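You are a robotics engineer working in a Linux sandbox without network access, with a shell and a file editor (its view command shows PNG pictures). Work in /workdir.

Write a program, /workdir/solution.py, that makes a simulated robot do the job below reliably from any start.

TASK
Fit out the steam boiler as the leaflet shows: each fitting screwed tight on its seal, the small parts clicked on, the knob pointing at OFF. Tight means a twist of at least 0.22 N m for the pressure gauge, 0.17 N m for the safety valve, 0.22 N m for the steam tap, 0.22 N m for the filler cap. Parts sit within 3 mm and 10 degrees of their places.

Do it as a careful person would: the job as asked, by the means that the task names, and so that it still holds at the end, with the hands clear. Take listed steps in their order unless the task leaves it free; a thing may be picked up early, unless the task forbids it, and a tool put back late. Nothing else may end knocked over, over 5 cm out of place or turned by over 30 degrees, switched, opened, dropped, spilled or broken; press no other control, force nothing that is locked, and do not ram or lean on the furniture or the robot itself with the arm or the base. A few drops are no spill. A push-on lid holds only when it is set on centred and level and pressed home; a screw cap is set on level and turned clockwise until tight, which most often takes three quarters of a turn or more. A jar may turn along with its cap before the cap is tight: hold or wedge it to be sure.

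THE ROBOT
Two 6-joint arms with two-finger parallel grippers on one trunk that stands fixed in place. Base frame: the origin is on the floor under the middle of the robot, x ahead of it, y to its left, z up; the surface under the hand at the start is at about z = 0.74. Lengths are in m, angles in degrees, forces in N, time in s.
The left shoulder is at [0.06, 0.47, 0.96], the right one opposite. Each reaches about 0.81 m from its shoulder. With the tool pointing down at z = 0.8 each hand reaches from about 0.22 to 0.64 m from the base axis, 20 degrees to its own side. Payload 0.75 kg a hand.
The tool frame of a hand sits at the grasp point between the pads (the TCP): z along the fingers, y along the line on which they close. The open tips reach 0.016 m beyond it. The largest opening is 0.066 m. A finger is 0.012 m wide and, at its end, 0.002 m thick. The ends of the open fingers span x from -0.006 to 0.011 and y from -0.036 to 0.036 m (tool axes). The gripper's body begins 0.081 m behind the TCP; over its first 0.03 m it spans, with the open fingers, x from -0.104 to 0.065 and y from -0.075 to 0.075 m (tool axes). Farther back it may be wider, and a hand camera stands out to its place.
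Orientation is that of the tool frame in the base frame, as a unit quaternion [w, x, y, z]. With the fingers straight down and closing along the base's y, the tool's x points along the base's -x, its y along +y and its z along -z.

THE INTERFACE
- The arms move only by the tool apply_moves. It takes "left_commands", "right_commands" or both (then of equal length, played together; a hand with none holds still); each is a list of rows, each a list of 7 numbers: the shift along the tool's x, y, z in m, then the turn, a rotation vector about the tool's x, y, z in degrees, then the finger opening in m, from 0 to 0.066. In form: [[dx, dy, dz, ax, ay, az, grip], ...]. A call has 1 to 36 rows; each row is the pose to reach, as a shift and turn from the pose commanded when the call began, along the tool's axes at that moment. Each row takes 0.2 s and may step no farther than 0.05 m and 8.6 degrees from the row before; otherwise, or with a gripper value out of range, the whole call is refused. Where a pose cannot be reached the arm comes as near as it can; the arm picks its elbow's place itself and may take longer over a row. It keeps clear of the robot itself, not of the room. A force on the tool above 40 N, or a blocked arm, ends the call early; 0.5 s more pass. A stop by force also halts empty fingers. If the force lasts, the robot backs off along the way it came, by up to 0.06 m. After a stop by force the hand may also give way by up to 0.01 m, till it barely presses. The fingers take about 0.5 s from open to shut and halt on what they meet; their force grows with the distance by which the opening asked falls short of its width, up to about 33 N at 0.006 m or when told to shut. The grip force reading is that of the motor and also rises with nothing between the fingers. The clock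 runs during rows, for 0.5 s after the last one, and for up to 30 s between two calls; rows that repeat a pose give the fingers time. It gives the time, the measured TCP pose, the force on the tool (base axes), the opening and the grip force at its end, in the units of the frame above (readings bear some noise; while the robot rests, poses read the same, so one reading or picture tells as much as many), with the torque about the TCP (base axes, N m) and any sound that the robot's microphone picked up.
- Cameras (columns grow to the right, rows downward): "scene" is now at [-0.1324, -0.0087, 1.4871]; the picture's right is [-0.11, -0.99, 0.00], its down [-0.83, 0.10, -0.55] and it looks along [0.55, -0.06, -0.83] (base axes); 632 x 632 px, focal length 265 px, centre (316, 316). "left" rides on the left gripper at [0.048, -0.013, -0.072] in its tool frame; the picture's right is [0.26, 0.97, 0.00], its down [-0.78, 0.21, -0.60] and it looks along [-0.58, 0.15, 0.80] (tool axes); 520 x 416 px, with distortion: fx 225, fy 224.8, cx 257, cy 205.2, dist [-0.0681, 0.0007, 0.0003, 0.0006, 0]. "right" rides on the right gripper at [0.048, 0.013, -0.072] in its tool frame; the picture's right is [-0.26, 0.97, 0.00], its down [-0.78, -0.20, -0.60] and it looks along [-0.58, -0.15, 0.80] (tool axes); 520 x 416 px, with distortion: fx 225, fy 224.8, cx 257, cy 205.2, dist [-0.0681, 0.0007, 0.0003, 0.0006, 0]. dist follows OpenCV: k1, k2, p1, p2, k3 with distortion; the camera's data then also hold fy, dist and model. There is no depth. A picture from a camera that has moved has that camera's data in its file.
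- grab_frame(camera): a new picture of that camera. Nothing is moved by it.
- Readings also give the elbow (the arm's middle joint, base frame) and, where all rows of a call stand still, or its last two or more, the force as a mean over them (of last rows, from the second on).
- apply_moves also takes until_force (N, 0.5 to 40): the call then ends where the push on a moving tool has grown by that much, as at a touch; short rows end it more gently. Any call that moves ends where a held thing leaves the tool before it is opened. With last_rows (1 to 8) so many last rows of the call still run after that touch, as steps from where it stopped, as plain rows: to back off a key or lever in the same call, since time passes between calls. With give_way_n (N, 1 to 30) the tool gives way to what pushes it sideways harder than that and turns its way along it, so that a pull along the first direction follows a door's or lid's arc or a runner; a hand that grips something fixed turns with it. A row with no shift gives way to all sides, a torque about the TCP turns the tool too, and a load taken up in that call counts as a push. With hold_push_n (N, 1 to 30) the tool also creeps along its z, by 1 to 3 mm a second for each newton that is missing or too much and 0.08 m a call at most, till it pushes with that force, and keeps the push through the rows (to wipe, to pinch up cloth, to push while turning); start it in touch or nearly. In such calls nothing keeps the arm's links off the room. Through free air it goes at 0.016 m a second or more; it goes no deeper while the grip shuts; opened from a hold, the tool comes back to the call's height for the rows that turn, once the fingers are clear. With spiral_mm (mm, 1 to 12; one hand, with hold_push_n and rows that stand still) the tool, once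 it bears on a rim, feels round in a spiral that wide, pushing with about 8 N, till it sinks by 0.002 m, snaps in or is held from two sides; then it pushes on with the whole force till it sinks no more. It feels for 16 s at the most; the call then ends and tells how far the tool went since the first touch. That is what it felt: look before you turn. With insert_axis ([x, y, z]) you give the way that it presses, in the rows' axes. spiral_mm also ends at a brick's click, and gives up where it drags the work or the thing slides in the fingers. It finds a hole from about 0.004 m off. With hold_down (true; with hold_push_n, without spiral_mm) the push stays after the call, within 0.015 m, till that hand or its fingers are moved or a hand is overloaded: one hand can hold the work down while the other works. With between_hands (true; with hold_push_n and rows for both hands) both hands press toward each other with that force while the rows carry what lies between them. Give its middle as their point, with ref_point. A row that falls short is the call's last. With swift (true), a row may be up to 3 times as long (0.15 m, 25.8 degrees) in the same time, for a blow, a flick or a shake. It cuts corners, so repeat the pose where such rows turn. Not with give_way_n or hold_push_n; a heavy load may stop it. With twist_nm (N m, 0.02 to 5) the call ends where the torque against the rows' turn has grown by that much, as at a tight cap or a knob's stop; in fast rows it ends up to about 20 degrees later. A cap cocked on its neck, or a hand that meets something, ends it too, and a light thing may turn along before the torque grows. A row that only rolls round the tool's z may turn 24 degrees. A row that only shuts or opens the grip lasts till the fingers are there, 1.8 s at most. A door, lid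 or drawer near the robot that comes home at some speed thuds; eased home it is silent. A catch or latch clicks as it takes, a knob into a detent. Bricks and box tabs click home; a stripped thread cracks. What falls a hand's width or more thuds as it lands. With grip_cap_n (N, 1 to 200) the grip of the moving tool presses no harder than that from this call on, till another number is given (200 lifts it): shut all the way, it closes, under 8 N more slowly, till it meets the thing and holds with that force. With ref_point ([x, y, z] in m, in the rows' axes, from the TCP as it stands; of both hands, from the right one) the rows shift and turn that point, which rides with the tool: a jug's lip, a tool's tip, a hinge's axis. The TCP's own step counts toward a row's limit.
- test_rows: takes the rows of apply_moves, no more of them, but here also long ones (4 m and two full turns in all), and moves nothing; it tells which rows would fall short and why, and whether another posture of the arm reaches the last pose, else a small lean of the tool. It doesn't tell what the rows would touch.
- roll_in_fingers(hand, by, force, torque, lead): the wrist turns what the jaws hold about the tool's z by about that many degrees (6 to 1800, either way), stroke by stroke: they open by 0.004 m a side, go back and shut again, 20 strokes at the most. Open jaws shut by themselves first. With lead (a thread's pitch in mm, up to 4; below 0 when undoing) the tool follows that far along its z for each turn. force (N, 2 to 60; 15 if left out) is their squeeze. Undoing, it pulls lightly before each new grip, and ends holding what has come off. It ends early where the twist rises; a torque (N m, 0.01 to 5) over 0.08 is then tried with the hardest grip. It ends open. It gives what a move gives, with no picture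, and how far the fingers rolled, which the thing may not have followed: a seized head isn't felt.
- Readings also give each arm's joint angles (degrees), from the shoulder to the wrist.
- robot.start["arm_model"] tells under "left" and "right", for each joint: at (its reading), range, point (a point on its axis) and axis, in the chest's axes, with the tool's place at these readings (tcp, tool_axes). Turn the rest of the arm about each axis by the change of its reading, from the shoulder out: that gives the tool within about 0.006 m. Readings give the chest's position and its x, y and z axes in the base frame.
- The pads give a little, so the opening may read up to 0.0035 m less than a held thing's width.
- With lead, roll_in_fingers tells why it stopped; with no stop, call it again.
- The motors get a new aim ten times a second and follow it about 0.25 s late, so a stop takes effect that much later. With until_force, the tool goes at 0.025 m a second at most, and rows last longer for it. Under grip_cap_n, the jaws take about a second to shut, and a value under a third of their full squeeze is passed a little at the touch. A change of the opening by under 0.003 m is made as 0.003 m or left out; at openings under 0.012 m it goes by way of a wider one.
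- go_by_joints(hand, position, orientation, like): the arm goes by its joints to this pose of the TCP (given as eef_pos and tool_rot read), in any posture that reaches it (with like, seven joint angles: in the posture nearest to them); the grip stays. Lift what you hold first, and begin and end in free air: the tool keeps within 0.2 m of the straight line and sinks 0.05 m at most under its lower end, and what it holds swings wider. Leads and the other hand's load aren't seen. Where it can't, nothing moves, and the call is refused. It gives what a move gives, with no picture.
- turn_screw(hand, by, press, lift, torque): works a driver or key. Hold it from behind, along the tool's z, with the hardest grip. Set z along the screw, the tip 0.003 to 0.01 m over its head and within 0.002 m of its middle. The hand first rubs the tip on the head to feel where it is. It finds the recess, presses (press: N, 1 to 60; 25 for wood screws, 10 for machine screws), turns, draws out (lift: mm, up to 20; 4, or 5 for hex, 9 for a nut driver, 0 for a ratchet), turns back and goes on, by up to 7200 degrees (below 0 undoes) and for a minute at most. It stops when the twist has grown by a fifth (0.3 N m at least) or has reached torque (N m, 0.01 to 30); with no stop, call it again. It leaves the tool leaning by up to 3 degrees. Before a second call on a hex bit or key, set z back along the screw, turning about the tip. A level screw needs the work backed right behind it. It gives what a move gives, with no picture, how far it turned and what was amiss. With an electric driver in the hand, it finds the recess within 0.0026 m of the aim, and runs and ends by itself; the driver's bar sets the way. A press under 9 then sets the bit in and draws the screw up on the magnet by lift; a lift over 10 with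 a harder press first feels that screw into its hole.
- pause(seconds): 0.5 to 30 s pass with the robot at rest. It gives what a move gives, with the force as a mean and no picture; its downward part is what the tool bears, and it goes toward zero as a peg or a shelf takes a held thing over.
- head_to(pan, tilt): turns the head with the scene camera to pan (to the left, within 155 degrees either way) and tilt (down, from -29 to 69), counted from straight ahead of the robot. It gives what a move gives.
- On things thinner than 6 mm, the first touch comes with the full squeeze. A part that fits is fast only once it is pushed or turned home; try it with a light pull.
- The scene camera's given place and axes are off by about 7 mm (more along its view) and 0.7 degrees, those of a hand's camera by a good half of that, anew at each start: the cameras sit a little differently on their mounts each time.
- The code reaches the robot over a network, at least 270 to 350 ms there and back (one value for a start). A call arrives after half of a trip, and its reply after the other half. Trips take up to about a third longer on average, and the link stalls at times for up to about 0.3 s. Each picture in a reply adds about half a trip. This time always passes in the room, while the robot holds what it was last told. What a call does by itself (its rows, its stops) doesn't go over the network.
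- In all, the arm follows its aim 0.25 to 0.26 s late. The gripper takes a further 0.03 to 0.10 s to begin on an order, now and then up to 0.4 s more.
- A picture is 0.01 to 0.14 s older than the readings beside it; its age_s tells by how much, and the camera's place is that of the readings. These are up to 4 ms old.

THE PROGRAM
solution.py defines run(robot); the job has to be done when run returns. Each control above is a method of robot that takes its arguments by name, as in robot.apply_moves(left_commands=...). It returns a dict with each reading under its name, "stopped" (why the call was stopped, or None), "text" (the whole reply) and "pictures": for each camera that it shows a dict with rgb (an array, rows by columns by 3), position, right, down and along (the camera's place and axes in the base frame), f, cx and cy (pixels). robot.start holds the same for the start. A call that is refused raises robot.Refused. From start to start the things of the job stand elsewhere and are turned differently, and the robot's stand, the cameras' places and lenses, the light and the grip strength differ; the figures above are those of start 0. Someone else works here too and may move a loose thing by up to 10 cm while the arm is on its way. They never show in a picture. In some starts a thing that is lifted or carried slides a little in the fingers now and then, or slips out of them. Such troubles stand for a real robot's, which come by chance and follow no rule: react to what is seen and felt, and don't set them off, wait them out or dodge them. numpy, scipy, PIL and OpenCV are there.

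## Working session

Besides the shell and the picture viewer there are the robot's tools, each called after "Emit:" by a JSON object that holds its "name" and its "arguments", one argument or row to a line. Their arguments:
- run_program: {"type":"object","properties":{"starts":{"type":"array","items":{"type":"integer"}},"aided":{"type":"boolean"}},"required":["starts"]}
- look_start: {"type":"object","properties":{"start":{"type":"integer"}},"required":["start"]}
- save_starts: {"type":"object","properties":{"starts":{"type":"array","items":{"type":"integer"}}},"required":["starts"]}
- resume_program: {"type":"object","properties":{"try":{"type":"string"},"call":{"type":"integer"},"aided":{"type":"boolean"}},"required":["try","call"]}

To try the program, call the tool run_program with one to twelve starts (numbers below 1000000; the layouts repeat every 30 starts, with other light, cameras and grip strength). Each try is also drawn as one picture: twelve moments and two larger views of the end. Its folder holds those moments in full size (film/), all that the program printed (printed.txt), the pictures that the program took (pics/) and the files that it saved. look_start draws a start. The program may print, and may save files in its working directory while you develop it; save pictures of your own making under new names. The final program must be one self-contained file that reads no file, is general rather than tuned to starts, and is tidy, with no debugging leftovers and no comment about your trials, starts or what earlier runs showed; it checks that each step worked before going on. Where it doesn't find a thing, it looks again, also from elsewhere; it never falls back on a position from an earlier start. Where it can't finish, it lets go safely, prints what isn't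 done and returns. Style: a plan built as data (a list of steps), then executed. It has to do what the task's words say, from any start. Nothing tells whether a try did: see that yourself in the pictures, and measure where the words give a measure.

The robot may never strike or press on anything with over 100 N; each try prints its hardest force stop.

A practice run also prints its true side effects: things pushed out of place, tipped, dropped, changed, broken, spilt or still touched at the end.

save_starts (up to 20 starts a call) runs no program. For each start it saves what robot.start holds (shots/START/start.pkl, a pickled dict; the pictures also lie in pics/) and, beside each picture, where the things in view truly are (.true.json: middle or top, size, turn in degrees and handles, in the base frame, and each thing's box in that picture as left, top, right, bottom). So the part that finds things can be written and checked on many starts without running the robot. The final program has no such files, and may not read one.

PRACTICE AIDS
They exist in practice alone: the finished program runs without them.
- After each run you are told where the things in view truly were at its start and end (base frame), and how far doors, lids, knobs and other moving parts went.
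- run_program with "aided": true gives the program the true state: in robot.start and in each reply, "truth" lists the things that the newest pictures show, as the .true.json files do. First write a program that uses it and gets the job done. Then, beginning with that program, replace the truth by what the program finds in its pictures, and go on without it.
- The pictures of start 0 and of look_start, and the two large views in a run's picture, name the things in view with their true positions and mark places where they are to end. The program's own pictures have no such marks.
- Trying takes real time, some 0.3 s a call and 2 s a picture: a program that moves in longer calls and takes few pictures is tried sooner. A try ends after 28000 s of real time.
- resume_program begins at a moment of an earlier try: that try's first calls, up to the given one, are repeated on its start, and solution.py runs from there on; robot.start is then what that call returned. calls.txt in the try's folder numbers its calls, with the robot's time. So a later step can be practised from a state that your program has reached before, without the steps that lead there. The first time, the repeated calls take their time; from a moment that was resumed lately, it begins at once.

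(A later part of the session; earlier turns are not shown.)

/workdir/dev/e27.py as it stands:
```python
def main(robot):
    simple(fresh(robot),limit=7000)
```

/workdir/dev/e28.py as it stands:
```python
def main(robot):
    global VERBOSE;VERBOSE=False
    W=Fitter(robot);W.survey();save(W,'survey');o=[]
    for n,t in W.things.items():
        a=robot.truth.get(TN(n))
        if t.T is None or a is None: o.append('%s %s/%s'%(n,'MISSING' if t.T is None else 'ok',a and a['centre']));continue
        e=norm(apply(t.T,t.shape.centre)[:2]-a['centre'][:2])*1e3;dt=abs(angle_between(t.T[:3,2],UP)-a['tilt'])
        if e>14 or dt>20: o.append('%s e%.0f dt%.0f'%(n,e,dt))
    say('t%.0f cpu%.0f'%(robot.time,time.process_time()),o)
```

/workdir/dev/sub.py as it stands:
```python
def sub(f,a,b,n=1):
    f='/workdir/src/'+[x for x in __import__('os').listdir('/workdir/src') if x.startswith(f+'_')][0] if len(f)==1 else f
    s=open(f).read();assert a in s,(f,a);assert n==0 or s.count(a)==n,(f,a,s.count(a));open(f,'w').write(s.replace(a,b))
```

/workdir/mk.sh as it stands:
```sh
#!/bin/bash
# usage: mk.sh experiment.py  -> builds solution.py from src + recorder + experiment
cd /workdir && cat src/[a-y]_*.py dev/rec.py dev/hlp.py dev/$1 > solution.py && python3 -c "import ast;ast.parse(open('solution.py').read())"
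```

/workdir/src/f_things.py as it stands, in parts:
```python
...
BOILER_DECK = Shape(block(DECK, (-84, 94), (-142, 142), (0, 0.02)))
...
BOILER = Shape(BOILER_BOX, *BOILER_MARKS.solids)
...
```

```bash
cd /workdir; cat src/h_moves.py; cat runs/096_start182/calls.txt | head -60; ls runs/096_start182/pics | head -50; grep -l "cannot make out" runs/09*/printed.txt runs/09*/trace.txt
```

```text
# ---------------------------------------------------------------------------- getting about and looking round

TABLE_CLUTTER = slab((230, 900), (-700, 700), (740, 815))
BOILER_CLUTTER = slab((-90, 100), (-148, 148), (0, 45))
SURVEY_POINTS = GRID[::7, ::7].reshape(-1, 2)


class Mover(World):
    """Moves one arm at a time, while the other waits aside."""

    def rest_posture(self, side):
        return solve(side, from_above(side, [0.30, 0.42 * SIGN[side], 1.06]))

    def go(self, arm, q, bulks=None):
        """Takes an arm to these joint angles by a free way."""
        for other in self.arms.values():
            if other is not arm and np.abs(other.q - self.rest_posture(other.side))[:3].max() > 12:
                self.travel(other, self.rest_posture(other.side), bulks)
        self.travel(arm, q, bulks)

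    def travel(self, arm, q, bulks):
        bulks = self.bulks() if bulks is None else bulks
        arm.check_aim()
        if not arm.in_step:
            arm.jump(arm.q)
        for margin in (0.028, 0.015, 0.006):
            path = route(arm, arm.q, q, self.balls(arm), bulks, margin)
            if path is not None:
                break
        else:
            raise Trouble(f'no free way for the {arm.side} arm')
        arm.insist(arm.glide(path[1:], pace=0.9 if margin > 0.02 and not arm.cradling else 0.5))

    def sweep(self, arm, points, worth, views, distance, most, bulks):
        """Takes pictures of those points that the views so far show least, while that pays."""
        arm.grip = WIDE if arm.held is None else arm.grip
        for _ in range(most if worth.any() else 0):
            wanted = worth * 0.3 ** self.coverage(views, points, distance)
            gain, q = self.vantage(arm, points, wanted, distance, bulks)
            if gain < 0.02 * worth.sum():
                return
            self.go(arm, q, bulks)
            views.append(self.look(arm))
            self.calibrate_on_boiler(views[-1])

    def field(self, side):
        """Points just over the table and the boiler, and how far each is this arm's to look at."""
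        points = np.c_[SURVEY_POINTS, self.floor(SURVEY_POINTS) + 0.015]
        open_ = (norm(points - SHOULDER[side], axis=1) < 0.8) & (LEAFLET_BULK.moved(self.leaflet).distance(points) > 0.02)
        return points, open_ * ramp(points[:, 1] * SIGN[side], -0.08, 0.02) * ramp(np.abs(points[:, 1]), 0.7, 0.55)

    def survey(self):
        """Calibrates both arms on the boiler and finds what lies on the table."""
        self.adopt(np.zeros(len(DOUBT)), DOUBT)
        views = [self.look(arm) for arm in self.arms.values()]
        for view in views:
            self.calibrate_mount(view)
        for side, arm in self.arms.items():
            arm.jump(self.rest_posture(side))
        for pan in (0, 25, -25, 0):
            if self.find_fixtures(self.robot.grab_frame(camera='scene')['pictures']['scene']):
                break
            self.robot.head_to(pan=pan, tilt=50)
        else:
            raise Trouble('the boiler is not in sight')
        for view in views:
            self.calibrate_on_boiler(view, searching=True)
        for side, arm in self.arms.items():
            own = [view for view in views if view.side == side and view.shows_boiler]
            for distance in (0.3, 0.24, 0.22, 0.2, 0.2, 0.24, 0.24):
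                if len(own) < 5:
                    marks, bulks = apply(self.boiler, BOILER_MARKS.centres), self.bulks() + [TABLE_CLUTTER]
                    self.go(arm, self.vantage(arm, marks + 0.005 * UP, np.ones(len(marks)), distance, bulks, own)[1], bulks)
                    views.append(self.look(arm))
                    own += [views[-1]] * self.calibrate_on_boiler(views[-1], searching=len(own) < 4)
            if len(own) < 4:
                raise Trouble(f'the {side} camera cannot make out the boiler')
            self.calibrate_colours(own)
            points, worth = self.field(side)
            self.sweep(arm, points, worth * (points[:, 2] < 0.8), views, 0.3, 7, bulks)
        self.calibrate_afresh(views)
        self.refit_leaflet(views)
        self.identify(views)
        for arm in list(self.arms.values())[::-1] * 2:
            if any(thing.T is None for thing in self.things.values()):
                points, worth = self.field(arm.side)
                self.sweep(arm, points, worth * (points[:, 2] < 0.8), views, 0.2, 4, self.bulks() + [TABLE_CLUTTER])
                self.identify(views)

    def find(self, thing, places=(), views=()):
        """Looks for a thing in the given views, then in new ones: round where it was and the other places where it
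        may be, and farther and farther off."""
        bulks, views = self.bulks() + [TABLE_CLUTTER, BOILER_CLUTTER.moved(self.boiler)], list(views)
        places = [self.boiler[:3, 3] if thing.T is None else thing.centre, *places]
        thing.expected, thing.T = [] if thing.T is None else [thing.T], None
        if views:
            self.identify(views)
        arms = sorted(self.arms.values(), key=lambda arm: norm(places[-1] - SHOULDER[arm.side]))
        for radius, distance, most in ((0.06, 0.19, 3), (0.15, 0.22, 3), (0.3, 0.26, 4), (2, 0.26, 7), (2, 0.2, 8)):
            for arm in arms:
                if thing.T is not None:
                    return
                points, worth = self.field(arm.side)
                off, count = norm(points[:, None, :2] - np.array(places)[:, :2], axis=2).min(1), len(views)
                self.sweep(arm, points, worth * (off < radius), views, distance, most, bulks)
                if len(views) > count:
                    self.review(views)
        if thing.T is None:
            raise Hopeless(f'the {thing.name} is nowhere to be seen')
1 0.8 s grab_frame
2 1.3 s grab_frame
3 4.4 s go_by_joints
4 6.1 s go_by_joints
5 6.5 s grab_frame
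6 13.9 s apply_moves
7 16.1 s apply_moves
8 16.5 s grab_frame
9 22.7 s apply_moves
10 23.0 s grab_frame
11 30.0 s apply_moves
12 31.0 s apply_moves
13 31.4 s grab_frame
14 38.0 s apply_moves
15 40.9 s apply_moves
16 41.3 s grab_frame
17 44.7 s apply_moves
18 45.0 s grab_frame
19 47.9 s apply_moves
20 48.3 s grab_frame
21 52.6 s apply_moves
22 52.9 s grab_frame
23 58.8 s apply_moves
24 59.2 s grab_frame
25 62.3 s apply_moves
26 62.6 s grab_frame
27 65.9 s apply_moves
28 66.4 s grab_frame
29 69.3 s apply_moves
30 69.6 s grab_frame
31 74.6 s apply_moves
32 80.7 s apply_moves
33 81.0 s grab_frame
34 83.1 s apply_moves
35 83.5 s grab_frame
36 90.4 s apply_moves
37 93.1 s apply_moves
38 93.4 s grab_frame
39 96.8 s apply_moves
40 97.2 s grab_frame
41 101.7 s apply_moves
42 102.0 s grab_frame
43 104.6 s apply_moves
44 104.9 s grab_frame
45 107.3 s apply_moves
46 107.7 s grab_frame
000_left.json
000_left.png
000_right.json
000_right.png
000_scene.json
000_scene.png
001_left.json
001_left.png
002_right.json
002_right.png
006_scene.json
006_scene.png
010_left.json
010_left.png
013_left.json
013_left.png
017_left.json
017_left.png
021_left.json
021_left.png
024_left.json
024_left.png
026_left.json
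026_left.png
029_left.json
029_left.png
032_left.json
032_left.png
034_left.json
034_left.png
037_left.json
037_left.png
039_left.json
039_left.png
044_right.json
044_right.png
046_right.json
046_right.png
050_right.json
050_right.png
053_right.json
053_right.png
055_right.json
055_right.png
058_right.json
058_right.png
060_right.json
060_right.png
runs/095_start182/printed.txt
runs/096_start182/printed.txt
runs/095_start182/trace.txt
runs/096_start182/trace.txt
```

```bash
cd /workdir; sed -n 1,75p src/f_things.py; cat src/d_solids.py | sed -n 1,131p
```

```text
# ---------------------------------------------------------------------------- the things of the job
# Sizes are in mm. A part's frame lies at its lower end, z along its axis; the boiler's on its top face.

BOILER_HEIGHT = 0.100
BOILER_TINT = 1.1  # red over blue
STUDS = {'GAUGE': (100, 13.6, 4.8, 2.2), 'SAFETY': (0, 15.15, 6.45, 3.75), 'STEAM': (-100, 16.85, 8.2, 5.4)}
SITES = {'WATER': (-36, 100), 'OUTLET': (-36, -105), 'red post': (-10, 30), 'green post': (-56, 30),
         'knob pin': (-39, -35), **{name: (56, stud[0]) for name, stud in STUDS.items()}}


def boiler_marks():
    solids = []
    for y, hexagon, radius, bore in STUDS.values():
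        solids += [drum(BRASS, hexagon, 0, 4.6, at=(56, y), sides=6), drum(BRASS, radius, 4.6, 22.8, 0.65, at=(56, y)),
                   drum(HOLE, bore, 22.8, 22.85, at=(56, y), sides=14)]
    for site, colour, disc, radius in (('red post', RED, 11.9, 4.7), ('green post', GREEN, 13.4, 6.3)):
        solids += [drum(colour, disc, 0, 0.3, at=SITES[site]), drum(WHITE, radius, 0.3, 8.6, 0.65, at=SITES[site])]
    water, outlet = {'at': SITES['WATER'], 'sides': 32}, {'at': SITES['OUTLET']}
    return solids + [drum(BRASS, 25.9, 0, 4.6, **water), drum(BRASS, 19.25, 4.6, 30.8, 0.65, **water),
                     drum(BLACK, 14.15, 30.8, 30.85, **water), drum(STEEL, 2.85, 0, 11.8, 0.65, at=SITES['knob pin']),
                     drum(STEEL, 10.9, 0, 20, **outlet), drum(HOLE, 5.05, 20, 20.05, **outlet)]


BOILER_BOX = loft(GREY, ((-88, 98), (-145.6, 145.6), -86), ((-88, 98), (-145.6, 145.6), -3.4),
                  ((-84.6, 94.6), (-142.2, 142.2), 0))
BOILER_CASE = Shape(BOILER_BOX)
BOILER_DECK = Shape(block(DECK, (-84, 94), (-142, 142), (0, 0.02)))
BOILER_MARKS = Shape(*boiler_marks())
BOILER = Shape(BOILER_BOX, *BOILER_MARKS.solids)
BOILER_FOOT = Shape(block(BLACK, (-91, 101), (-149, 149), (-100, -74)), block(GREY, (-7, 17), (-172, 172), (-100, -94)))
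BOILER_BULKS = [slab((-88, 98), (-146, 146), (-100, 0)), slab((-91, 101), (-149, 149), (-100, -74)),
                slab((-7, 17), (-172, 172), (-100, -93)),
                post(26, 0, 4.6, SITES['WATER']), post(19.3, 0, 31, SITES['WATER']), post(11, 0, 20, SITES['OUTLET']),
                post(4.7, 0, 8.6, SITES['red post']), post(6.3, 0, 8.6, SITES['green post']),
                post(2.9, 0, 12, SITES['knob pin'])]
for y_, hexagon_, radius_, _ in STUDS.values():
    BOILER_BULKS += [post(hexagon_, 0, 4.6, (56, y_)), post(radius_, 0, 23, (56, y_))]

LEAFLET = Shape(block(WHITE, (0, 3), (-210, 210), (0, 306)).moved(rot('y', 30)))
LEAFLET_FOOT = Shape(block(GREY, (4, 193), (-210, 210), (0, 3)))
LEAFLET_BULK = slab((-4, 40), (-220, 220), (0, 315)).moved(rot('y', 30))
TABLE_TOP = slab((-212, 400), (-650, 650), (-200, 100))
BOILER_TOP = slab((-85, 95), (-142, 142), (-100, 200))
OFF_TABLE = Shape(block(GREY, (-3000, -212), (-3000, 3000), (-110, -100)),
                  *(block(GREY, (-212, 3000), (650 * s, 3000 * s), (-110, -100)) for s in (1, -1)))
ROOM_BULKS = [slab((-300, 190), (-900, 900), (700, 850))] + [post(100, 740, 1020, (60, y)) for y in (-470, 470)]

FINGER = [Shape(loft(BLACK, ((-26.4, 23.35), (7.13 * s, 32.9 * s), -55), ((-0.65, 9.17), (0, 1.93 * s), 16)))
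          for s in (1, -1)]
KNUCKLE = [Shape(drum(BLACK, 13, 7.5 * s, 31 * s, sides=16, frame=shift(0.0166, 0, -0.0511) @ rot('x', -90)),
                 block(BLACK, (-25, 28), (7.5 * s, 32 * s), (-85, -55))) for s in (1, -1)]


AZIMUTHS = np.arange(0, 360, 15)
LEANS = np.arange(-142.5, 143, 7.5)
HALF_TIP = 4.9


class Hold:
    """A way to put the fingertips on a thing: how low on its axis they come (how high, from its lower end), how
    wide it is between them, how far past the axis they reach, by how much their line may be off the thing's y,
    and how far beside the axis they meet. With no depth, their lowest corners stand on the thing. A loose hold
    shuts only to that width. One that is rolled onto a ring's faces sets it down on its far edge, to fall flat."""

    def __init__(self, low, width, depth=5.5, skew=90, aside=0, roll=0, leans=(0, 135), loose=False, high=99):
        self.width, self.loose, self.aside, self.roll = width * MM, loose, aside, roll
        sine, cosine = np.sin(np.radians(LEANS)), np.cos(np.radians(LEANS))
        dip = depth * np.abs(cosine) + HALF_TIP * np.abs(sine) * (depth > 0)
        self.points = TIP + np.c_[HALF_TIP * np.sign(LEANS) * (depth == 0), 0 * sine, 0 * sine - depth] * MM
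        heights = np.where(np.abs(LEANS) > 90, np.minimum(low + dip, high - dip), low + dip)
        self.tools = shift(z=heights[:, None] * MM) @ rot('z', AZIMUTHS) @ shift(y=aside * MM) \
            @ (rot('x', -roll) @ rot('y', 180 - LEANS) @ shift(*-self.points.T))[:, None]
        self.fits = (np.abs(LEANS) == np.clip(np.abs(LEANS), *leans))[:, None] & (np.abs(wrap(AZIMUTHS, 180)) <= skew)


# ---------------------------------------------------------------------------- shapes, as cameras see them

RED, GREEN, BLUE, BRASS, STEEL, GREY, DECK, BLACK, WHITE, PALE, WOOD, VAGUE, HOLE, NOTHING = range(14)


class Solid:
    """A convex body of one material, lofted through rings of corner points."""

    def __init__(self, rings, material):
        a = np.asarray(rings, float)
        b = np.roll(a, -1, 1)
        count, sides = a.shape[:2]
        self.material, self.rings, self.corners = material, a, a.reshape(-1, 3)
        self.centre = self.corners.mean(0)
        self.radius = norm(self.corners - self.centre, axis=1).max()
        caps = [np.cross(a[i], b[i]).sum(0) for i in (0, -1)]
        normals = unit(np.vstack([np.cross(b[1:] - a[:-1], a[1:] - b[:-1]).reshape(-1, 3), caps]))
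        on_face = np.vstack([((a[1:] + b[:-1]) / 2).reshape(-1, 3), a[0, 0], a[-1, 0]])
        self.normals = normals * np.sign(((on_face - self.centre) * normals).sum(1))[:, None]
        self.offsets = (self.normals * on_face).sum(1)
        walls = np.arange((count - 1) * sides).reshape(count - 1, sides)
        bands = np.vstack([np.full(sides, walls.size), walls, np.full(sides, walls.size + 1)])
        self.start = np.vstack([a.reshape(-1, 3), a[:-1].reshape(-1, 3)])
        self.end = np.vstack([b.reshape(-1, 3), a[1:].reshape(-1, 3)])
        self.faces = np.c_[np.r_[bands[:-1].ravel(), walls.ravel()],
                           np.r_[bands[1:].ravel(), np.roll(walls, 1, 1).ravel()]]

    def moved(self, T):
        return Solid(apply(T, self.rings), self.material)

    def hit(self, eye, rays):
        """Distance along each unit ray to this solid, infinite where the ray misses it."""
        slope = rays @ self.normals.T + 1e-12
        t = (self.offsets - self.normals @ eye) / slope
        enter = np.where(slope < 0, t, -np.inf).max(1)
        leave = np.where(slope > 0, t, np.inf).min(1)
        return np.where((enter < leave) & (enter > 0), enter, np.inf)

    def outline(self, eye):
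        """Start, end and outward direction of the edges that bound this solid as seen from the eye."""
        front = self.normals @ eye > self.offsets
        edges = front[self.faces[:, 0]] != front[self.faces[:, 1]]
        return self.start[edges], self.end[edges], self.normals[self.faces[edges]].sum(1)


def lathe(material, profile, at=(0, 0), sides=24, phase=0.0, frame=None):
    """A turned solid from (radius, height) pairs in mm; with few sides, a prism."""
    angles = np.radians(phase + np.arange(sides) * 360 / sides)
    grow = 1 + 3.3 / sides ** 2 if sides > 10 else 1.0
    rings = np.array([np.c_[at[0] + r * grow * np.cos(angles), at[1] + r * grow * np.sin(angles),
                            np.full(sides, z)] for r, z in profile]) * MM
    return Solid(rings if frame is None else apply(frame, rings), material)


def drum(material, radius, low, high, chamfer=0.0, **placing):
    top = [(radius, high - chamfer), (radius - chamfer, high)] if chamfer else [(radius, high)]
    return lathe(material, [(radius, low)] + top, **placing)


def loft(material, *sections):
    """A solid through rectangles, each given as (x span, y span, height) in mm."""
    return Solid(np.array([[(x[0], y[0], z), (x[1], y[0], z), (x[1], y[1], z), (x[0], y[1], z)]
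                           for x, y, z in sections]) * MM, material)


def block(material, x, y, z):
    return loft(material, (x, y, z[0]), (x, y, z[1]))


def washer(material, inner, outer, height, pieces=18):
    """The pieces of a flat ring, from sizes in mm."""
    angles = np.linspace(0, 2 * np.pi, pieces + 1)
    spokes = np.c_[np.cos(angles), np.sin(angles), 0 * angles] * (1 + 3.3 / pieces ** 2)
    return [Solid((np.array([inner * a, outer * a, outer * b, inner * b]) + [[[0, 0, 0]], [[0, 0, height]]]) * MM,
                  material) for a, b in zip(spokes, spokes[1:])]


def within_cone(centres, radii, rays):
    """Which balls each ray from the origin passes through: one row for a ball."""
    along = np.maximum(centres @ rays.T, 0)
    return (centres ** 2).sum(-1)[..., None] - along ** 2 < np.square(radii)[..., None]


class Shape:
    """Solids that move as one."""

    def __init__(self, *solids):
        self.solids = solids
        self.centres = np.array([solid.centre for solid in solids])
        self.radii = np.array([solid.radius for solid in solids])
        self.corners = np.vstack([solid.corners for solid in solids])
        self.centre = (self.corners.min(0) + self.corners.max(0)) / 2
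        self.radius = norm(self.corners - self.centre, axis=1).max()

    @cached_property
    def skin(self):
        """Points spread evenly over the open faces, with their normals and materials; the length
        of a normal is the point's weight, which makes small patches of a colour count for more."""
        rng, samples = np.random.default_rng(0), []
        hulls = [ConvexHull(solid.corners) for solid in self.solids]
        density = 300 / sum(hull.area for hull in hulls)
        for solid, hull in zip(self.solids, hulls):
            a, b, c = np.moveaxis(solid.corners[hull.simplices], 1, 0)
            areas = np.cumsum(norm(np.cross(b - a, c - a), axis=1)) / 2 * density
            faces = np.searchsorted(areas, np.arange(rng.random(), areas[-1]))
            points = np.einsum('nk,nkd->nd', rng.dirichlet([1, 1, 1], len(faces)), solid.corners[hull.simplices[faces]])
            samples.append(np.c_[points, hull.equations[faces, :3], np.full(len(faces), solid.material)])
        samples = np.vstack(samples)
        outside = samples[:, :3] + 0.02 * MM * samples[:, 3:6]
        buried = np.any([(outside @ solid.normals.T < solid.offsets).all(1) for solid in self.solids], 0)
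        samples = samples[~buried & (samples[:, 6] != HOLE)]
        materials = samples[:, 6].astype(int)
        return samples[:, :3], samples[:, 3:6] / np.sqrt(np.bincount(materials)[materials, None] + 3), materials


def cast(bodies, rays):
    """Distance and material of what each ray meets first; bodies are (shape, pose in the camera's frame)."""
    distance, material = np.full(len(rays), np.inf), np.full(len(rays), NOTHING)
    for shape, T in bodies:
        near = np.flatnonzero(within_cone(apply(T, shape.centre), shape.radius, rays))
        if not len(near):
            continue
        eye, local = -T[:3, 3] @ T[:3, :3], rays[near] @ T[:3, :3]
        for solid, passes in zip(shape.solids, within_cone(shape.centres - eye, shape.radii, local)):
            if passes.any():
                t, which = solid.hit(eye, local[passes]), near[passes]
                closer = t < distance[which]
                distance[which[closer]], material[which[closer]] = t[closer], solid.material
    return distance, material
```

```bash
cd /workdir; grep -n "BOILER\b\|BOILER_CASE\|BOILER_MARKS\|BOILER_DECK\|Backdrop(" src/*.py | grep -v "^src/f_"
```

```text
src/g_world.py:86:            backdrops = [Backdrop(view, others) for view, _, _, others in targets]
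src/g_world.py:103:        others = [body for body in self.bodies(view) if body[0] is not BOILER]
src/g_world.py:104:        return view, BOILER, lambda errors: inverse(self.camera(view, errors)) @ self.boiler_at(errors), others
src/g_world.py:112:        view.shows_boiler = self.calibrate([self.boiler_target(view)], [[BOILER, BOILER_MARKS]] * searching)
src/g_world.py:138:        backdrop = Backdrop(view, [])
src/g_world.py:152:        boiler, score = locate([BOILER, BOILER_MARKS], np.arange(0.36, 0.61, 0.012), across, TABLE + BOILER_HEIGHT, 1)
src/g_world.py:188:        standing = [(shape, self.boiler) for shape in (BOILER, BOILER_DECK, BOILER_FOOT, OFF_TABLE)]
src/g_world.py:216:            clear = np.isinf(Backdrop(view, self.hand_bodies(view)).distance)
src/g_world.py:381:                    backdrops = [Backdrop(view, self.bodies(view)) for view in views]
src/g_world.py:400:        merit, T = self.try_at(board, board.T, [Backdrop(view, self.bodies(view, [board])) for view in views])
src/g_world.py:412:                backdrops = [Backdrop(view, self.bodies(view, [thing])) for view in views]
src/h_moves.py:74:                    marks, bulks = apply(self.boiler, BOILER_MARKS.centres), self.bulks() + [TABLE_CLUTTER]
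src/j_hands.py:41:        backdrop, T = Backdrop(view, self.bodies(view, [thing])), inverse(self.camera(view)) @ T
src/j_hands.py:57:            wider = self.try_at(thing, thing.T, [Backdrop(view, self.bodies(view, [thing])) for view in views])
src/j_hands.py:106:        backdrop = Backdrop(view, others)
src/j_hands.py:309:        x = fit([(view, BOILER_MARKS, place, others + [(BOILER_CASE, back @ guess)])], doubt, reaches=(7, 5, 3, 2))[0]
src/j_hands.py:310:        return vary(guess, centre, fit([(view, BOILER, place, others)], doubt, x, (2, 2))[0])
```

```bash
cd /workdir; cat src/j_hands.py
```

```text
# ---------------------------------------------------------------------------- taking and setting down


def unspun(T, like):
    """T turned about its own axis to be as near as it can to another pose."""
    return T @ rot('z', heading(T[:3, :3].T @ like[:3, 0]))


def on_boiler(site, height):
    """The pose, in the boiler's frame, of an upright thing on a site with its lower end that high (mm)."""
    return shift(*np.array([*SITES[site], height]) * MM)


class Handler(Planner):
    """Takes things, carries them and sets them down, looking before and after."""

    def set_grip(self, arm, width, force=200):
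        arm.grip = width
        arm.command([arm.aim], wait=1, grip_cap_n=force)

    def shut(self, arm, thing, hold, force):
        self.set_grip(arm, 0, force)
        if abs(arm.width + 0.0015 - hold.width) > 0.0045 or arm.width < 0.002:
            raise Trouble(f'the fingers missed the {thing.name}')

    def slide(self, arm, T, pace=0.3):
        arm.insist(arm.slide(T, pace=pace))

    def rise(self, arm, height=HOVER, pace=0.3):
        self.slide(arm, arm.tool_at(lifted(arm, arm.q, height)), pace)

    def hover(self, arm, T, opening):
        """Brings an empty hand to just above a tool pose."""
        arm.grip = arm.spread = opening
        self.go(arm, arm.joints_for(above(T, HOVER)))

    def merit(self, thing, T, view, outlines):
        """How well a fit is borne out by edges and colours."""
        backdrop, T = Backdrop(view, self.bodies(view, [thing])), inverse(self.camera(view)) @ T
        return agreement(outlines) + 0.3 * backdrop.overlap(thing.shape, T[None])[0]

    def refit(self, thing, T, views, doubt):
        """Fits a thing that is close to T, whichever way its spout or its mark points."""
        T, outlines = self.refine(thing, T, views, doubt, reaches=(8, 6, 4, 3, 2, 2))
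        if thing.period >= 180:
            return self.refine(thing, self.best_spin(thing, T, views, thing.shape), views, doubt, reaches=(4, 2))
        return T, outlines

    def confirm(self, thing, views):
        """Refits a resting thing to close views of it."""
        doubt = self.rest_doubt(thing, thing.T, 0.003, 4) * [1, 1, 1, 1.5, 1.5, 1, 1]
        T, outlines = self.refit(thing, thing.T, views, doubt)
        merit = self.merit(thing, T, views[-1], outlines)
        if merit < 0.5:
            wider = self.try_at(thing, thing.T, [Backdrop(view, self.bodies(view, [thing])) for view in views])
            merit, T = wider if wider[0] > merit + 0.05 else (merit, T)
        if merit < FAINT:
            raise Trouble(f'the {thing.name} is not where it was')
        thing.T = T

    def take(self, thing, grasp):
        arm, hold, planned, views, self.last_taken = grasp.arm, grasp.hold, thing.T, [], thing
        thing.tried_at.append(thing.centre)
        self.hover(arm, planned @ grasp.tool, hold.opening(0.007))
        for height in (0.016, 0.008):
            views.append(self.look(arm))
            self.confirm(thing, views)
            target = (unspun(thing.T, planned) if hold.any_spin else thing.T) @ grasp.tool
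            if norm(gap(target, planned @ grasp.tool)[3:]) > 35:
                raise Trouble(f'the {thing.name} lies otherwise than it seemed')
            self.slide(arm, above(target, height), 0.1)
        lower = min(len(thing.tried_at) - 1, 2) * MM * thing.is_ring
        arm.home_in(above(target, -lower), grasp.point, (0.6 if hold.loose else 0.8) * MM)
        if hold.loose:
            self.set_grip(arm, hold.width + 0.004)
            self.set_grip(arm, hold.width)
        elif hold.roll:  # a wedged ring would kick back under the full squeeze
            self.set_grip(arm, 3.1 * MM)
        else:
            self.shut(arm, thing, hold, thing.squeeze)
        in_hand = inverse(arm.tool) @ (thing.T if thing.period else unspun(thing.T, planned))
        off_centre = apply(in_hand @ grasp.tool, grasp.point)[1]
        arm.held, arm.grasp, arm.in_hand = thing, grasp, shift(y=-off_centre) @ in_hand
        if thing.is_ring:
            arm.ease_up(7 * MM, grasp.point)
        if hold.roll:
            self.shut(arm, thing, hold, thing.squeeze)
        self.rise(arm, pace=0.12)
        view = self.look(arm)
        try:
            self.check_hand(arm, view)
        except Trouble:
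            self.confirm(thing, [view])
            arm.held = None
            raise Trouble(f'the {thing.name} has stayed where it was') from None
        thing.tried_at = []

    def check_hand(self, arm, view):
        """Measures how the held thing sits between the fingers. That it has slid or swung is believed only where
        this fits the picture clearly better. A cradled ring cannot be beyond the tips."""
        thing, grasp, guess, back = arm.held, arm.grasp, arm.in_hand, inverse(arm.mount)
        pivot, others, eye = apply(grasp.tool, grasp.point), self.bodies(view, [thing]), arm.mount[:3, 3]
        doubt = np.diag([2 * MM, 0.5 * MM, 2 * MM, 6 if grasp.hold.aside else 1.5, 5, 1.5, 4]) ** 2
        backdrop = Backdrop(view, others)

        def place(x):
            return back @ vary(guess, pivot, x)

        def judged(start, spread, handicap=0.0):
            x, _, outlines = fit([(view, thing.shape, place, others)], spread, start, (9, 7, 5, 3, 2, 2))
            return self.merit(thing, arm.tool @ vary(guess, pivot, x), view, outlines) - handicap, vary(guess, pivot, x)

        fits = [judged(None, doubt)]
        if not thing.is_ring:
            fits.append(judged(None, doubt * [0.25, 1, 0.25, 0.01, 0.001, 0.01, 1], -0.02 if thing.tilts[0] else -0.06))
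        if fits[0][0] < (SURE if thing.is_ring else LIKELY):
            fits.append(judged(search(lambda x: backdrop.overlap(thing.shape, place(x)), 4 * doubt)[0], 4 * doubt, 0.08))
        merit, T = max(fits, key=lambda found: found[0])
        if merit < (0.5 if arm.cradling else 0.18):
            raise Trouble(f'the {thing.name} is not seen in the hand')
        if arm.cradling:
            ray = apply(T, thing.middle) - eye
            T = pose(ray * min(0, (TIP[2] - eye[2]) / ray[2] - 1)) @ T
        arm.in_hand = view.in_hand = T if thing.period else unspun(T, inverse(grasp.tool))

    def let_go(self, arm):
        thing = arm.held
        thing.T, arm.held = arm.tool @ arm.in_hand, None
        self.set_grip(arm, arm.grasp.hold.opening(0.004), thing.squeeze)
        self.rise(arm)

    def landing(self, arm, place):
        """The tool pose that sets the held thing at a place, as nearly so as leaves the hand room and reach."""
        thing, planned, bulks = arm.held, place @ arm.grasp.tool, self.bulks()
        slip, pivot = gap(place @ inverse(arm.in_hand), planned), apply(planned, arm.grasp.point)
        for share in (0,) if arm.grasp.hold.roll else (1, 0.6, 0.3, 0):
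            T = nudge(planned, slip * share * [0, 0, 0, 1, 1, 1], pivot)
            T = pose(apply(place, thing.middle) - apply(T @ arm.in_hand, thing.middle)) @ T
            tips = apply(T, hand_balls(arm.width)[:6, :3] * np.array([[[1, 1, 1]], [[1, -1, 1]]]))[..., 2].min()
            T = above(T, TABLE - min(thing.lowest(T @ arm.in_hand) + 0.5 * MM, tips))
            if clearance(T, hand_balls(arm.width + 0.008), bulks)[0] > MM and slack(arm.joints_for(T)) > 2:
                break
        return T

    def set_down(self, arm, place, looking=True):
        """Sets the held thing on the table."""
        thing, drop = arm.held, place @ arm.grasp.hold.drops[arm.grasp.index[3]]
        self.go(arm, arm.joints_for(above(self.landing(arm, drop), HOVER)))
        if looking:
            self.check_hand(arm, self.look(arm))
        target = self.landing(arm, drop)
        try:
            self.slide(arm, above(target, 0.01), 0.15)
            arm.sink(target, apply(arm.in_hand, thing.middle))
        except Trouble:
            if arm.held.lowest(arm.tool @ arm.in_hand) > TABLE + 0.025:
                raise
            arm.relax()
        self.let_go(arm)
        thing.T = pose((thing.centre - apply(drop, thing.middle)) * [1, 1, 0]) @ place
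        if looking:
            self.confirm(thing, [self.look(arm)])

    def bring(self, thing, goals):
        """Gets a thing into a hand that suits one of the goals, which are poses with the costs of the grasps there;
        returns that arm and that pose."""
        self.dislodge(thing)
        for _ in range(5):
            cost, grasp, place, final = self.plan_transfer(thing, goals, self.bulks([thing]))
            if np.isinf(cost):
                raise Trouble(f'no hand can bring the {thing.name} to its place')
            thing.trying = [grasp.index]
            self.take(thing, grasp)
            if final:
                return grasp.arm, place
            self.set_down(grasp.arm, place)
        raise Trouble(f'the {thing.name} does not come to lie well')

    def move_aside(self, thing):
        self.dislodge(thing)
        self.set_down(*self.bring(thing, self.stops(thing, self.bulks(), True, thing.tilts[:1])))

    def takeable(self, thing):
        """Whether a hand has an easy grasp on a loose thing. One that keeps staying where it lies is better
        shoved first."""
        if thing.T is None or thing.fitted:
            return False
        failures = sum(norm(place - thing.centre) < 0.008 for place in thing.tried_at)
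        return failures < 2 + 2 * lies_flat(thing, thing.T) \
            and self.taking_costs(thing, thing.T, self.bulks([thing])).min() < TAKEABLE

    def shove(self, thing, shove, looking_round):
        arm, planned, end = shove.pusher.arm, thing.centre, shove.pusher.end
        q, start = arm.joints_for(shove.tool), apply(shove.tool, end)
        lift = UP * max(HOVER, thing.surface(thing.T)[:, 2].max() + 0.02 - start[2])
        arm.grip = 0
        self.go(arm, q + stiff_step(arm.side, q, end, lift))
        arm.relax()
        view = self.look(arm)
        if arm.held is not None:
            self.check_hand(arm, view)
            end = pusher(arm, arm.held, arm.in_hand).end
        with suppress(Trouble):  # the pusher may hide the thing
            self.confirm(thing, [view])
        start += (thing.centre - planned) * [1, 1, 0]
        arm.creep(start + lift - 0.01 * UP, end)
        back = 0.014
        if lies_flat(thing, thing.T):
            corners = pusher(arm, arm.held, arm.in_hand).load[:, :3]
            heights = apply(arm.tool, corners)[:, 2]
            end, start[2], back = corners[heights < heights.min() + 2 * MM].mean(0), thing.lowest(thing.T), 2 * MM
        arm.sink(pose(start + MM * UP - apply(arm.tool, end)) @ arm.tool, end)
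        for length, height in ((SHOVE, 0), (SHOVE - back, 0.1), (SHOVE - back, 1)):
            arm.creep(start + shove.way * length + lift * height, end)
        thing.T, thing.tried_at = pose(shove.way * (SHOVE - 0.01)) @ thing.T, []
        self.find(thing, views=[] if looking_round else [self.look(arm)])

    def pry(self, ring, under):
        """Lifts one side of a ring over the top of its peg with one fingertip, and tips it off."""
        arm, tip, tools, frame = self.plan_pry(ring, under, self.bulks([ring]))
        self.hover(arm, frame @ tools[0], PRYING)
        views, board = [], self.things['seal board']
        for height in (0.02, 0.012):
            views.append(self.look(arm))
            self.confirm(ring, views)
            frame[:3, 3] = *ring.T[:2, 3], np.clip(ring.T[2, 3] - TABLE - PEG_SEAT, -MM, MM) + TABLE + PEG_SEAT
            self.slide(arm, above(frame @ tools[0], height), 0.1)
        for tool in tools[:2]:
            arm.home_in(frame @ tool, tip, 1.2 * MM)
        arm.ease_up(2.5 * MM, tip)
        for tool in tools[2:]:
            self.slide(arm, frame @ tool, 0.04)
        self.rise(arm, pace=0.1)
        before = board.centre
        self.find(ring)
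        self.dragged += board.centre - before

    def dislodge(self, thing):
        """Shoves a thing that no hand can take till one can: with the fingertips, or else with a long part as a rake.
        Parts that are in the way of that are moved aside. A ring is pried off its peg."""
        shoves, moved = 0, [thing]
        for under in np.linspace(4, 6.4, 4) * MM:
            if on_peg(thing, thing.T) and not self.takeable(thing):
                self.pry(thing, under)
        while not self.takeable(thing):
            bulks, shoves = self.bulks([thing]), shoves + 1
            escapes = self.escapes(thing, bulks)
            shove = self.plan_shove([pusher(arm, arm.held, arm.in_hand) for arm in self.arms.values()], thing, escapes, bulks)
            if shove.pusher and shoves < 16:
                self.shove(thing, shove, looking_round=shoves % 3 == 0)
            elif self.taking_costs(thing, thing.T, bulks).min() < np.inf:
                break
            elif shoves >= 16 or not self.get_help(thing, escapes, moved):
                raise Trouble(f'no hand can get at the {thing.name}')
        if shoves:
            self.clear_hands()

    def get_help(self, thing, escapes, moved):
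        """Takes a rake with which the thing can be shoved, or else moves one more of its neighbours aside."""
        self.clear_hands()
        for rake in (self.things[name] for name in RAKES):
            if self.takeable(rake):
                goals = [(rake.T, self.rake_costs(rake, thing, escapes, self.bulks([thing, rake])))]
                if self.plan_transfer(rake, goals, self.bulks([rake]))[0] < np.inf:
                    return self.bring(rake, goals)
        for other in sorted(self.placed(moved), key=lambda other: norm(other.centre - thing.centre)):
            if norm(other.centre - thing.centre) < 0.2 and other.holds and not on_peg(other, other.T) and self.takeable(other):
                moved.append(other)
                self.move_aside(other)
                return True
        return False

    def clear_hands(self):
        """Gets the hands empty and up in free air; returns the places where what they held may be."""
        places = []
        for arm in self.arms.values():
            thing, low = arm.held, arm.tool[2, 3] < 0.98
            if low or thing is not None:
                arm.relax()
            if thing is not None:
                places.append(apply(arm.tool @ arm.in_hand, thing.middle))
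                arm.held = thing if arm.width > 0.002 else None
            if arm.held is None and arm.grip < arm.spread:
                self.set_grip(arm, arm.spread)
            if low and not arm.slide(arm.tool_at(lifted(arm, arm.q, HOVER)), pace=0.12):
                arm.relax()
                arm.held = None
                self.set_grip(arm, min(arm.spread + 0.01, WIDE))
                self.rise(arm, pace=0.12)
            if arm.held is not None:
                cost, place = min(((costs[arm.grasp.index], T) for T, costs in self.stops(thing, self.bulks(), True)),
                                  key=lambda stop: stop[0])
                self.set_down(arm, place if np.isfinite(cost) else thing.T, looking=False)
                places.append(thing.centre)
            if arm.tool[2, 3] < 0.96:
                self.travel(arm, lifted(arm, arm.q, 0.08), None)
        return places

    def boiler_seen(self, view, site):
        """The boiler's pose as this one view shows it, which holds for small moves of that arm."""
        guess, back, centre = self.boiler, inverse(self.camera(view)), np.r_[SITES[site], 0] * MM
        doubt, others = np.diag([1.5 * MM] * 3 + [0.5] * 3 + [0.01]) ** 2, self.boiler_target(view)[3]

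        def place(x):
            return back @ vary(guess, centre, x)

        x = fit([(view, BOILER_MARKS, place, others + [(BOILER_CASE, back @ guess)])], doubt, reaches=(7, 5, 3, 2))[0]
        return vary(guess, centre, fit([(view, BOILER, place, others)], doubt, x, (2, 2))[0])

    def sight(self, arm, site, rest):
        """Looks at the held thing and the boiler; returns the tool pose that puts the thing at a pose on a site."""
        view = self.look(arm)
        self.check_hand(arm, view)
        target = self.boiler_seen(view, site) @ rest @ inverse(arm.in_hand)
        if clearance(target, hand_balls(arm.width), self.bulks())[0] < -3 * MM or slack(arm.joints_for(target)) < -6:
            raise Trouble(f'the {arm.held.name} sits badly in the hand')
        return target

    def line_up(self, arm, site, rest, entry):
        """Brings the held thing over a site, its lower end just above the entry; returns the tool pose at which
        it would rest there in a pose given in the boiler's frame."""
        clear = entry - arm.held.lowest(rest)
        self.go(arm, arm.joints_for(above(self.boiler @ rest @ inverse(arm.in_hand), clear + 0.03)))
        for tries in range(4):
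            for height, across in ((14, 3), (4, 1.5), (3, 0.45)):
                target = self.sight(arm, site, rest)
                arm.home_in(above(target, clear + height * MM), arm.in_hand[:3, 3], across * MM)
            if norm(arm.error(target, arm.in_hand[:3, 3])[:2]) < (0.7 + 0.3 * tries) * MM:
                return target
            self.rise(arm, 0.022)
        raise Trouble(f'the {arm.held.name} does not come into line')

    def inspect(self, arm, thing, site):
        """Looks for a thing at each height at which it may be on its site; returns its pose from that site."""
        view = self.look(arm)
        seen = self.boiler_seen(view, site) @ inverse(self.boiler)
        tipping = 4 if thing.is_ring else 1
        doubt, best = np.array([0.8 * MM, 0.8 * MM, 2.5 * MM, tipping, tipping, 0.1, 8]), (0.0, None)
        for start in sorted(thing.haunts, key=lambda T: abs(T[2, 3] - thing.T[2, 3])):
            if best[0] < SURE or thing.is_ring:
                T, outlines = self.refit(thing, seen @ unspun(start, thing.T), [view], doubt)
                best = max(best, (self.merit(thing, T, view, outlines), T), key=lambda found: found[0])
        merit, T = best
        if merit < FAINT:
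            raise Trouble(f'the {thing.name} is not seen on its site')
        thing.T = inverse(seen) @ T
        return inverse(self.boiler @ on_boiler(site, 0)) @ thing.T
```

```bash
cd /workdir/dev && python - <<'E'
from sub import sub
sub('g',"if body[0] is not BOILER]","if body[0] not in (BOILER, BOILER_DECK)]")
E
cd .. && ./mk.sh e28.py
```

```text
(no output)
```

Emit:
{"name": "run_program", "arguments": {
  "starts": [182],
  "aided": true
}}

```text
start 182: the program ran to its end; ended at 131 s after 56 calls; force stops 0; side effects: none; picture: runs/097_start182/film.png
truly, at the start (base frame, m): red seal middle [0.566, 0.25, 0.764], turned -68.0 degrees; green seal middle [0.61, 0.343, 0.764], turned -68.0 degrees; black seal middle [0.636, 0.278, 0.764], turned -68.0 degrees; strainer middle [0.333, 0.272, 0.759], turned -127.0 degrees; pressure gauge middle [0.337, -0.143, 0.762], turned 113.0 degrees; safety valve middle [0.58, -0.449, 0.763], turned -31.0 degrees; steam tap middle [0.666, -0.078, 0.751], turned -86.0 degrees; filler cap middle [0.606, -0.383, 0.773], turned -116.0 degrees; red handwheel middle [0.528, -0.553, 0.748], turned -112.0 degrees; red lamp lens middle [0.327, 0.062, 0.748], turned -59.0 degrees; green lamp lens middle [0.562, 0.145, 0.748], turned 55.0 degrees; heat knob middle [0.336, -0.434, 0.75], turned 135.0 degrees; blue outlet stopper middle [0.421, -0.275, 0.75], turned 83.0 degrees; stopper stand middle [0.355, -0.255, 0.75], turned -90.0 degrees; fitting board middle [0.577, -0.393, 0.75], turned -90.0 degrees; seal board middle [0.59, 0.298, 0.754], turned -68.0 degrees
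truly, at the end (base frame, m): red seal middle [0.566, 0.25, 0.764], turned -68.0 degrees; green seal middle [0.61, 0.343, 0.764], turned -68.0 degrees; black seal middle [0.636, 0.278, 0.764], turned -68.0 degrees; strainer middle [0.333, 0.272, 0.759], turned -127.0 degrees; pressure gauge middle [0.337, -0.143, 0.762], turned 113.0 degrees; safety valve middle [0.58, -0.449, 0.763], turned -31.0 degrees; steam tap middle [0.666, -0.078, 0.751], turned -86.0 degrees; filler cap middle [0.606, -0.383, 0.773], turned -116.0 degrees; red handwheel middle [0.528, -0.553, 0.748], turned -112.0 degrees; red lamp lens middle [0.327, 0.062, 0.748], turned -59.0 degrees; green lamp lens middle [0.562, 0.145, 0.748], turned 55.0 degrees; heat knob middle [0.336, -0.434, 0.75], turned 135.0 degrees; blue outlet stopper middle [0.421, -0.275, 0.75], turned 83.0 degrees; fitting board middle [0.577, -0.393, 0.75], turned -90.0 degrees; stopper stand middle [0.355, -0.255, 0.75], turned -90.0 degrees; seal board middle [0.59, 0.298, 0.754], turned -68.0 degrees
t131 cpu35 []
```

```bash
cd /workdir && cp -r src dev/src_v15 && sed -i 's/limit=7000/limit=5000/' dev/e27.py && ./mk.sh e27.py
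```

```text
(no output)
```

Emit:
{"name": "run_program", "arguments": {
  "starts": [182,184,187,190],
  "aided": true
}}

```text
start 182: the program ran to its end; ended at 3624 s after 2032 calls; force stops 2, the hardest at 40 N; side effects: none; picture: runs/098_start182/film.png
truly, at the start (base frame, m): red seal middle [0.566, 0.25, 0.764], turned -68.0 degrees; green seal middle [0.61, 0.343, 0.764], turned -68.0 degrees; black seal middle [0.636, 0.278, 0.764], turned -68.0 degrees; strainer middle [0.333, 0.272, 0.759], turned -127.0 degrees; pressure gauge middle [0.337, -0.143, 0.762], turned 113.0 degrees; safety valve middle [0.58, -0.449, 0.763], turned -31.0 degrees; steam tap middle [0.666, -0.078, 0.751], turned -86.0 degrees; filler cap middle [0.606, -0.383, 0.773], turned -116.0 degrees; red handwheel middle [0.528, -0.553, 0.748], turned -112.0 degrees; red lamp lens middle [0.327, 0.062, 0.748], turned -59.0 degrees; green lamp lens middle [0.562, 0.145, 0.748], turned 55.0 degrees; heat knob middle [0.336, -0.434, 0.75], turned 135.0 degrees; blue outlet stopper middle [0.421, -0.275, 0.75], turned 83.0 degrees; stopper stand middle [0.355, -0.255, 0.75], turned -90.0 degrees; fitting board middle [0.577, -0.393, 0.75], turned -90.0 degrees; seal board middle [0.59, 0.298, 0.754], turned -68.0 degrees
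truly, at the end (base frame, m): blue seal middle [0.545, 0.055, 0.847], turned -148.0 degrees; red seal middle [0.544, -0.045, 0.847], turned -51.0 degrees; black seal middle [0.452, 0.055, 0.847], turned -31.0 degrees; strainer middle [0.453, 0.055, 0.868], turned 107.0 degrees; pressure gauge middle [0.545, 0.055, 0.871], turned 79.0 degrees; safety valve middle [0.545, -0.045, 0.882], turned -158.0 degrees; steam tap middle [0.549, -0.141, 0.877], turned 47.0 degrees; filler cap middle [0.577, -0.373, 0.773], turned -120.0 degrees; red handwheel middle [0.545, -0.145, 0.904], turned 44.0 degrees; green lamp lens middle [0.433, -0.015, 0.849], turned 39.0 degrees; heat knob middle [0.45, -0.08, 0.85], turned -90.0 degrees; blue outlet stopper middle [0.453, -0.15, 0.862], turned 155.0 degrees; stopper stand middle [0.355, -0.255, 0.75], turned -90.0 degrees; fitting board middle [0.577, -0.393, 0.75], turned -90.0 degrees; seal board middle [0.592, 0.304, 0.754], turned -64.0 degrees
END t3624 cpu 222 c2032 ready steam tap +1; red seal +1; strainer FAILED

start 184: the program ran to its end; ended at 3458 s after 1822 calls; force stops 17, the hardest at 40 N; side effects: none; picture: runs/098_start184/film.png
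truly, at the start (base frame, m): blue seal middle [0.508, 0.372, 0.764], turned -58.0 degrees; red seal middle [0.545, 0.313, 0.764], turned -58.0 degrees; green seal middle [0.571, 0.412, 0.764], turned -58.0 degrees; black seal middle [0.609, 0.353, 0.764], turned -58.0 degrees; strainer middle [0.352, 0.345, 0.759], turned 160.0 degrees; safety valve middle [0.307, -0.347, 0.753], turned 113.0 degrees; steam tap middle [0.301, -0.278, 0.751], turned -166.0 degrees; filler cap middle [0.648, -0.114, 0.763], turned 159.0 degrees; red handwheel middle [0.414, -0.27, 0.748], turned 94.0 degrees; green lamp lens middle [0.324, 0.14, 0.748], turned -125.0 degrees; heat knob middle [0.337, -0.037, 0.75], turned -26.0 degrees; blue outlet stopper middle [0.516, -0.121, 0.75], turned -1.0 degrees; stopper stand middle [0.355, -0.155, 0.75], turned -90.0 degrees; fitting board middle [0.55, -0.255, 0.75], turned -90.0 degrees
truly, at the end (base frame, m): red seal middle [0.545, 0.054, 0.847], turned -60.0 degrees; green seal middle [0.545, -0.045, 0.847], turned -115.0 degrees; black seal middle [0.452, 0.155, 0.847], turned 60.0 degrees; safety valve middle [0.545, 0.055, 0.882], turned 121.0 degrees; steam tap middle [0.544, -0.039, 0.877], turned 98.0 degrees; filler cap middle [0.453, 0.155, 0.872], turned 157.0 degrees; red handwheel middle [0.545, -0.045, 0.904], turned -180.0 degrees; red lamp lens middle [0.479, 0.085, 0.849], turned 51.0 degrees; green lamp lens middle [0.433, 0.085, 0.849], turned 111.0 degrees; heat knob middle [0.45, 0.02, 0.85], turned -89.0 degrees; blue outlet stopper middle [0.453, -0.05, 0.862], turned -172.0 degrees; stopper stand middle [0.355, -0.155, 0.75], turned -90.0 degrees; seal board middle [0.561, 0.356, 0.754], turned -57.0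 degrees; fitting board middle [0.55, -0.255, 0.75], turned -90.0 degrees
END t3458 cpu 288 c1822 ready pressure gauge FAILED; ready red lens +0; steam tap +1

start 187: the program ran to its end; ended at 2898 s after 1635 calls; force stops 0; side effects: none; picture: runs/098_start187/film.png
truly, at the start (base frame, m): blue seal middle [0.441, 0.448, 0.764], turned -54.0 degrees; red seal middle [0.482, 0.391, 0.764], turned -54.0 degrees; green seal middle [0.502, 0.492, 0.764], turned -54.0 degrees; black seal middle [0.543, 0.435, 0.764], turned -54.0 degrees; strainer middle [0.309, 0.444, 0.759], turned -17.0 degrees; pressure gauge middle [0.49, -0.227, 0.772], turned 36.0 degrees; safety valve middle [0.326, 0.063, 0.753], turned -97.0 degrees; steam tap middle [0.277, -0.228, 0.751], turned 92.0 degrees; filler cap middle [0.64, -0.113, 0.763], turned -146.0 degrees; red handwheel middle [0.394, -0.296, 0.748], turned -108.0 degrees; green lamp lens middle [0.572, 0.279, 0.748], turned -122.0 degrees; heat knob middle [0.275, -0.036, 0.75], turned -177.0 degrees; blue outlet stopper middle [0.47, -0.334, 0.75], turned -109.0 degrees; stopper stand middle [0.305, -0.105, 0.75], turned -90.0 degrees; fitting board middle [0.484, -0.169, 0.75], turned -90.0 degrees
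truly, at the end (base frame, m): green seal middle [0.495, 0.005, 0.847], turned 35.0 degrees; black seal middle [0.404, 0.205, 0.847], turned 153.0 degrees; pressure gauge middle [0.495, 0.205, 0.871], turned 15.0 degrees; safety valve middle [0.495, 0.105, 0.882], turned 97.0 degrees; steam tap middle [0.494, 0.011, 0.877], turned 97.0 degrees; filler cap middle [0.403, 0.205, 0.872], turned -145.0 degrees; red handwheel middle [0.495, 0.005, 0.904], turned -30.0 degrees; red lamp lens middle [0.429, 0.135, 0.849], turned 73.0 degrees; green lamp lens middle [0.383, 0.135, 0.849], turned -124.0 degrees; heat knob middle [0.4, 0.07, 0.85], turned -90.0 degrees; blue outlet stopper middle [0.403, 0.0, 0.862], turned 171.0 degrees; seal board middle [0.501, 0.453, 0.754], turned -52.0 degrees; fitting board middle [0.484, -0.169, 0.75], turned -90.0 degrees; stopper stand middle [0.305, -0.105, 0.75], turned -90.0 degrees
END t2897 cpu 131 c1635 ready safety valve +0; ready red lens +0; green seal +1

start 190: the program ran to its end; ended at 3428 s after 1943 calls; force stops 0; side effects: none; picture: runs/098_start190/film.png
truly, at the start (base frame, m): blue seal middle [0.468, 0.414, 0.764], turned -61.0 degrees; red seal middle [0.502, 0.353, 0.764], turned -61.0 degrees; green seal middle [0.534, 0.45, 0.764], turned -61.0 degrees; black seal middle [0.568, 0.389, 0.764], turned -61.0 degrees; strainer middle [0.369, 0.337, 0.759], turned -24.0 degrees; pressure gauge middle [0.592, 0.012, 0.762], turned -103.0 degrees; safety valve middle [0.572, -0.233, 0.752], turned 31.0 degrees; steam tap middle [0.469, -0.135, 0.751], turned -77.0 degrees; filler cap middle [0.573, -0.137, 0.763], turned 34.0 degrees; red handwheel middle [0.374, -0.155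, 0.748], turned 66.0 degrees; green lamp lens middle [0.27, 0.321, 0.748], turned -57.0 degrees; heat knob middle [0.311, -0.331, 0.75], turned -123.0 degrees; blue outlet stopper middle [0.301, -0.256, 0.75], turned -141.0 degrees; stopper stand middle [0.305, -0.155, 0.75], turned -90.0 degrees; fitting board middle [0.476, -0.292, 0.75], turned -78.0 degrees
truly, at the end (base frame, m): blue seal middle [0.494, 0.155, 0.847], turned 60.0 degrees; red seal middle [0.495, 0.056, 0.847], turned 116.0 degrees; green seal middle [0.496, -0.045, 0.847], turned 25.0 degrees; pressure gauge middle [0.495, 0.155, 0.871], turned -24.0 degrees; safety valve middle [0.495, 0.055, 0.882], turned 97.0 degrees; steam tap middle [0.496, -0.039, 0.877], turned 78.0 degrees; filler cap middle [0.403, 0.155, 0.872], turned 34.0 degrees; red handwheel middle [0.495, -0.045, 0.904], turned -30.0 degrees; red lamp lens middle [0.429, 0.085, 0.849], turned 97.0 degrees; green lamp lens middle [0.383, 0.085, 0.849], turned 35.0 degrees; heat knob middle [0.4, 0.02, 0.85], turned -90.0 degrees; blue outlet stopper middle [0.403, -0.05, 0.862], turned 138.0 degrees; seal board middle [0.521, 0.412, 0.754], turned -59.0 degrees; fitting board middle [0.476, -0.292, 0.75], turned -78.0 degrees; stopper stand middle [0.305, -0.155, 0.75], turned -90.0 degrees
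END t3428 cpu 187 c1943 ready pressure gauge +0; red lens +1
```

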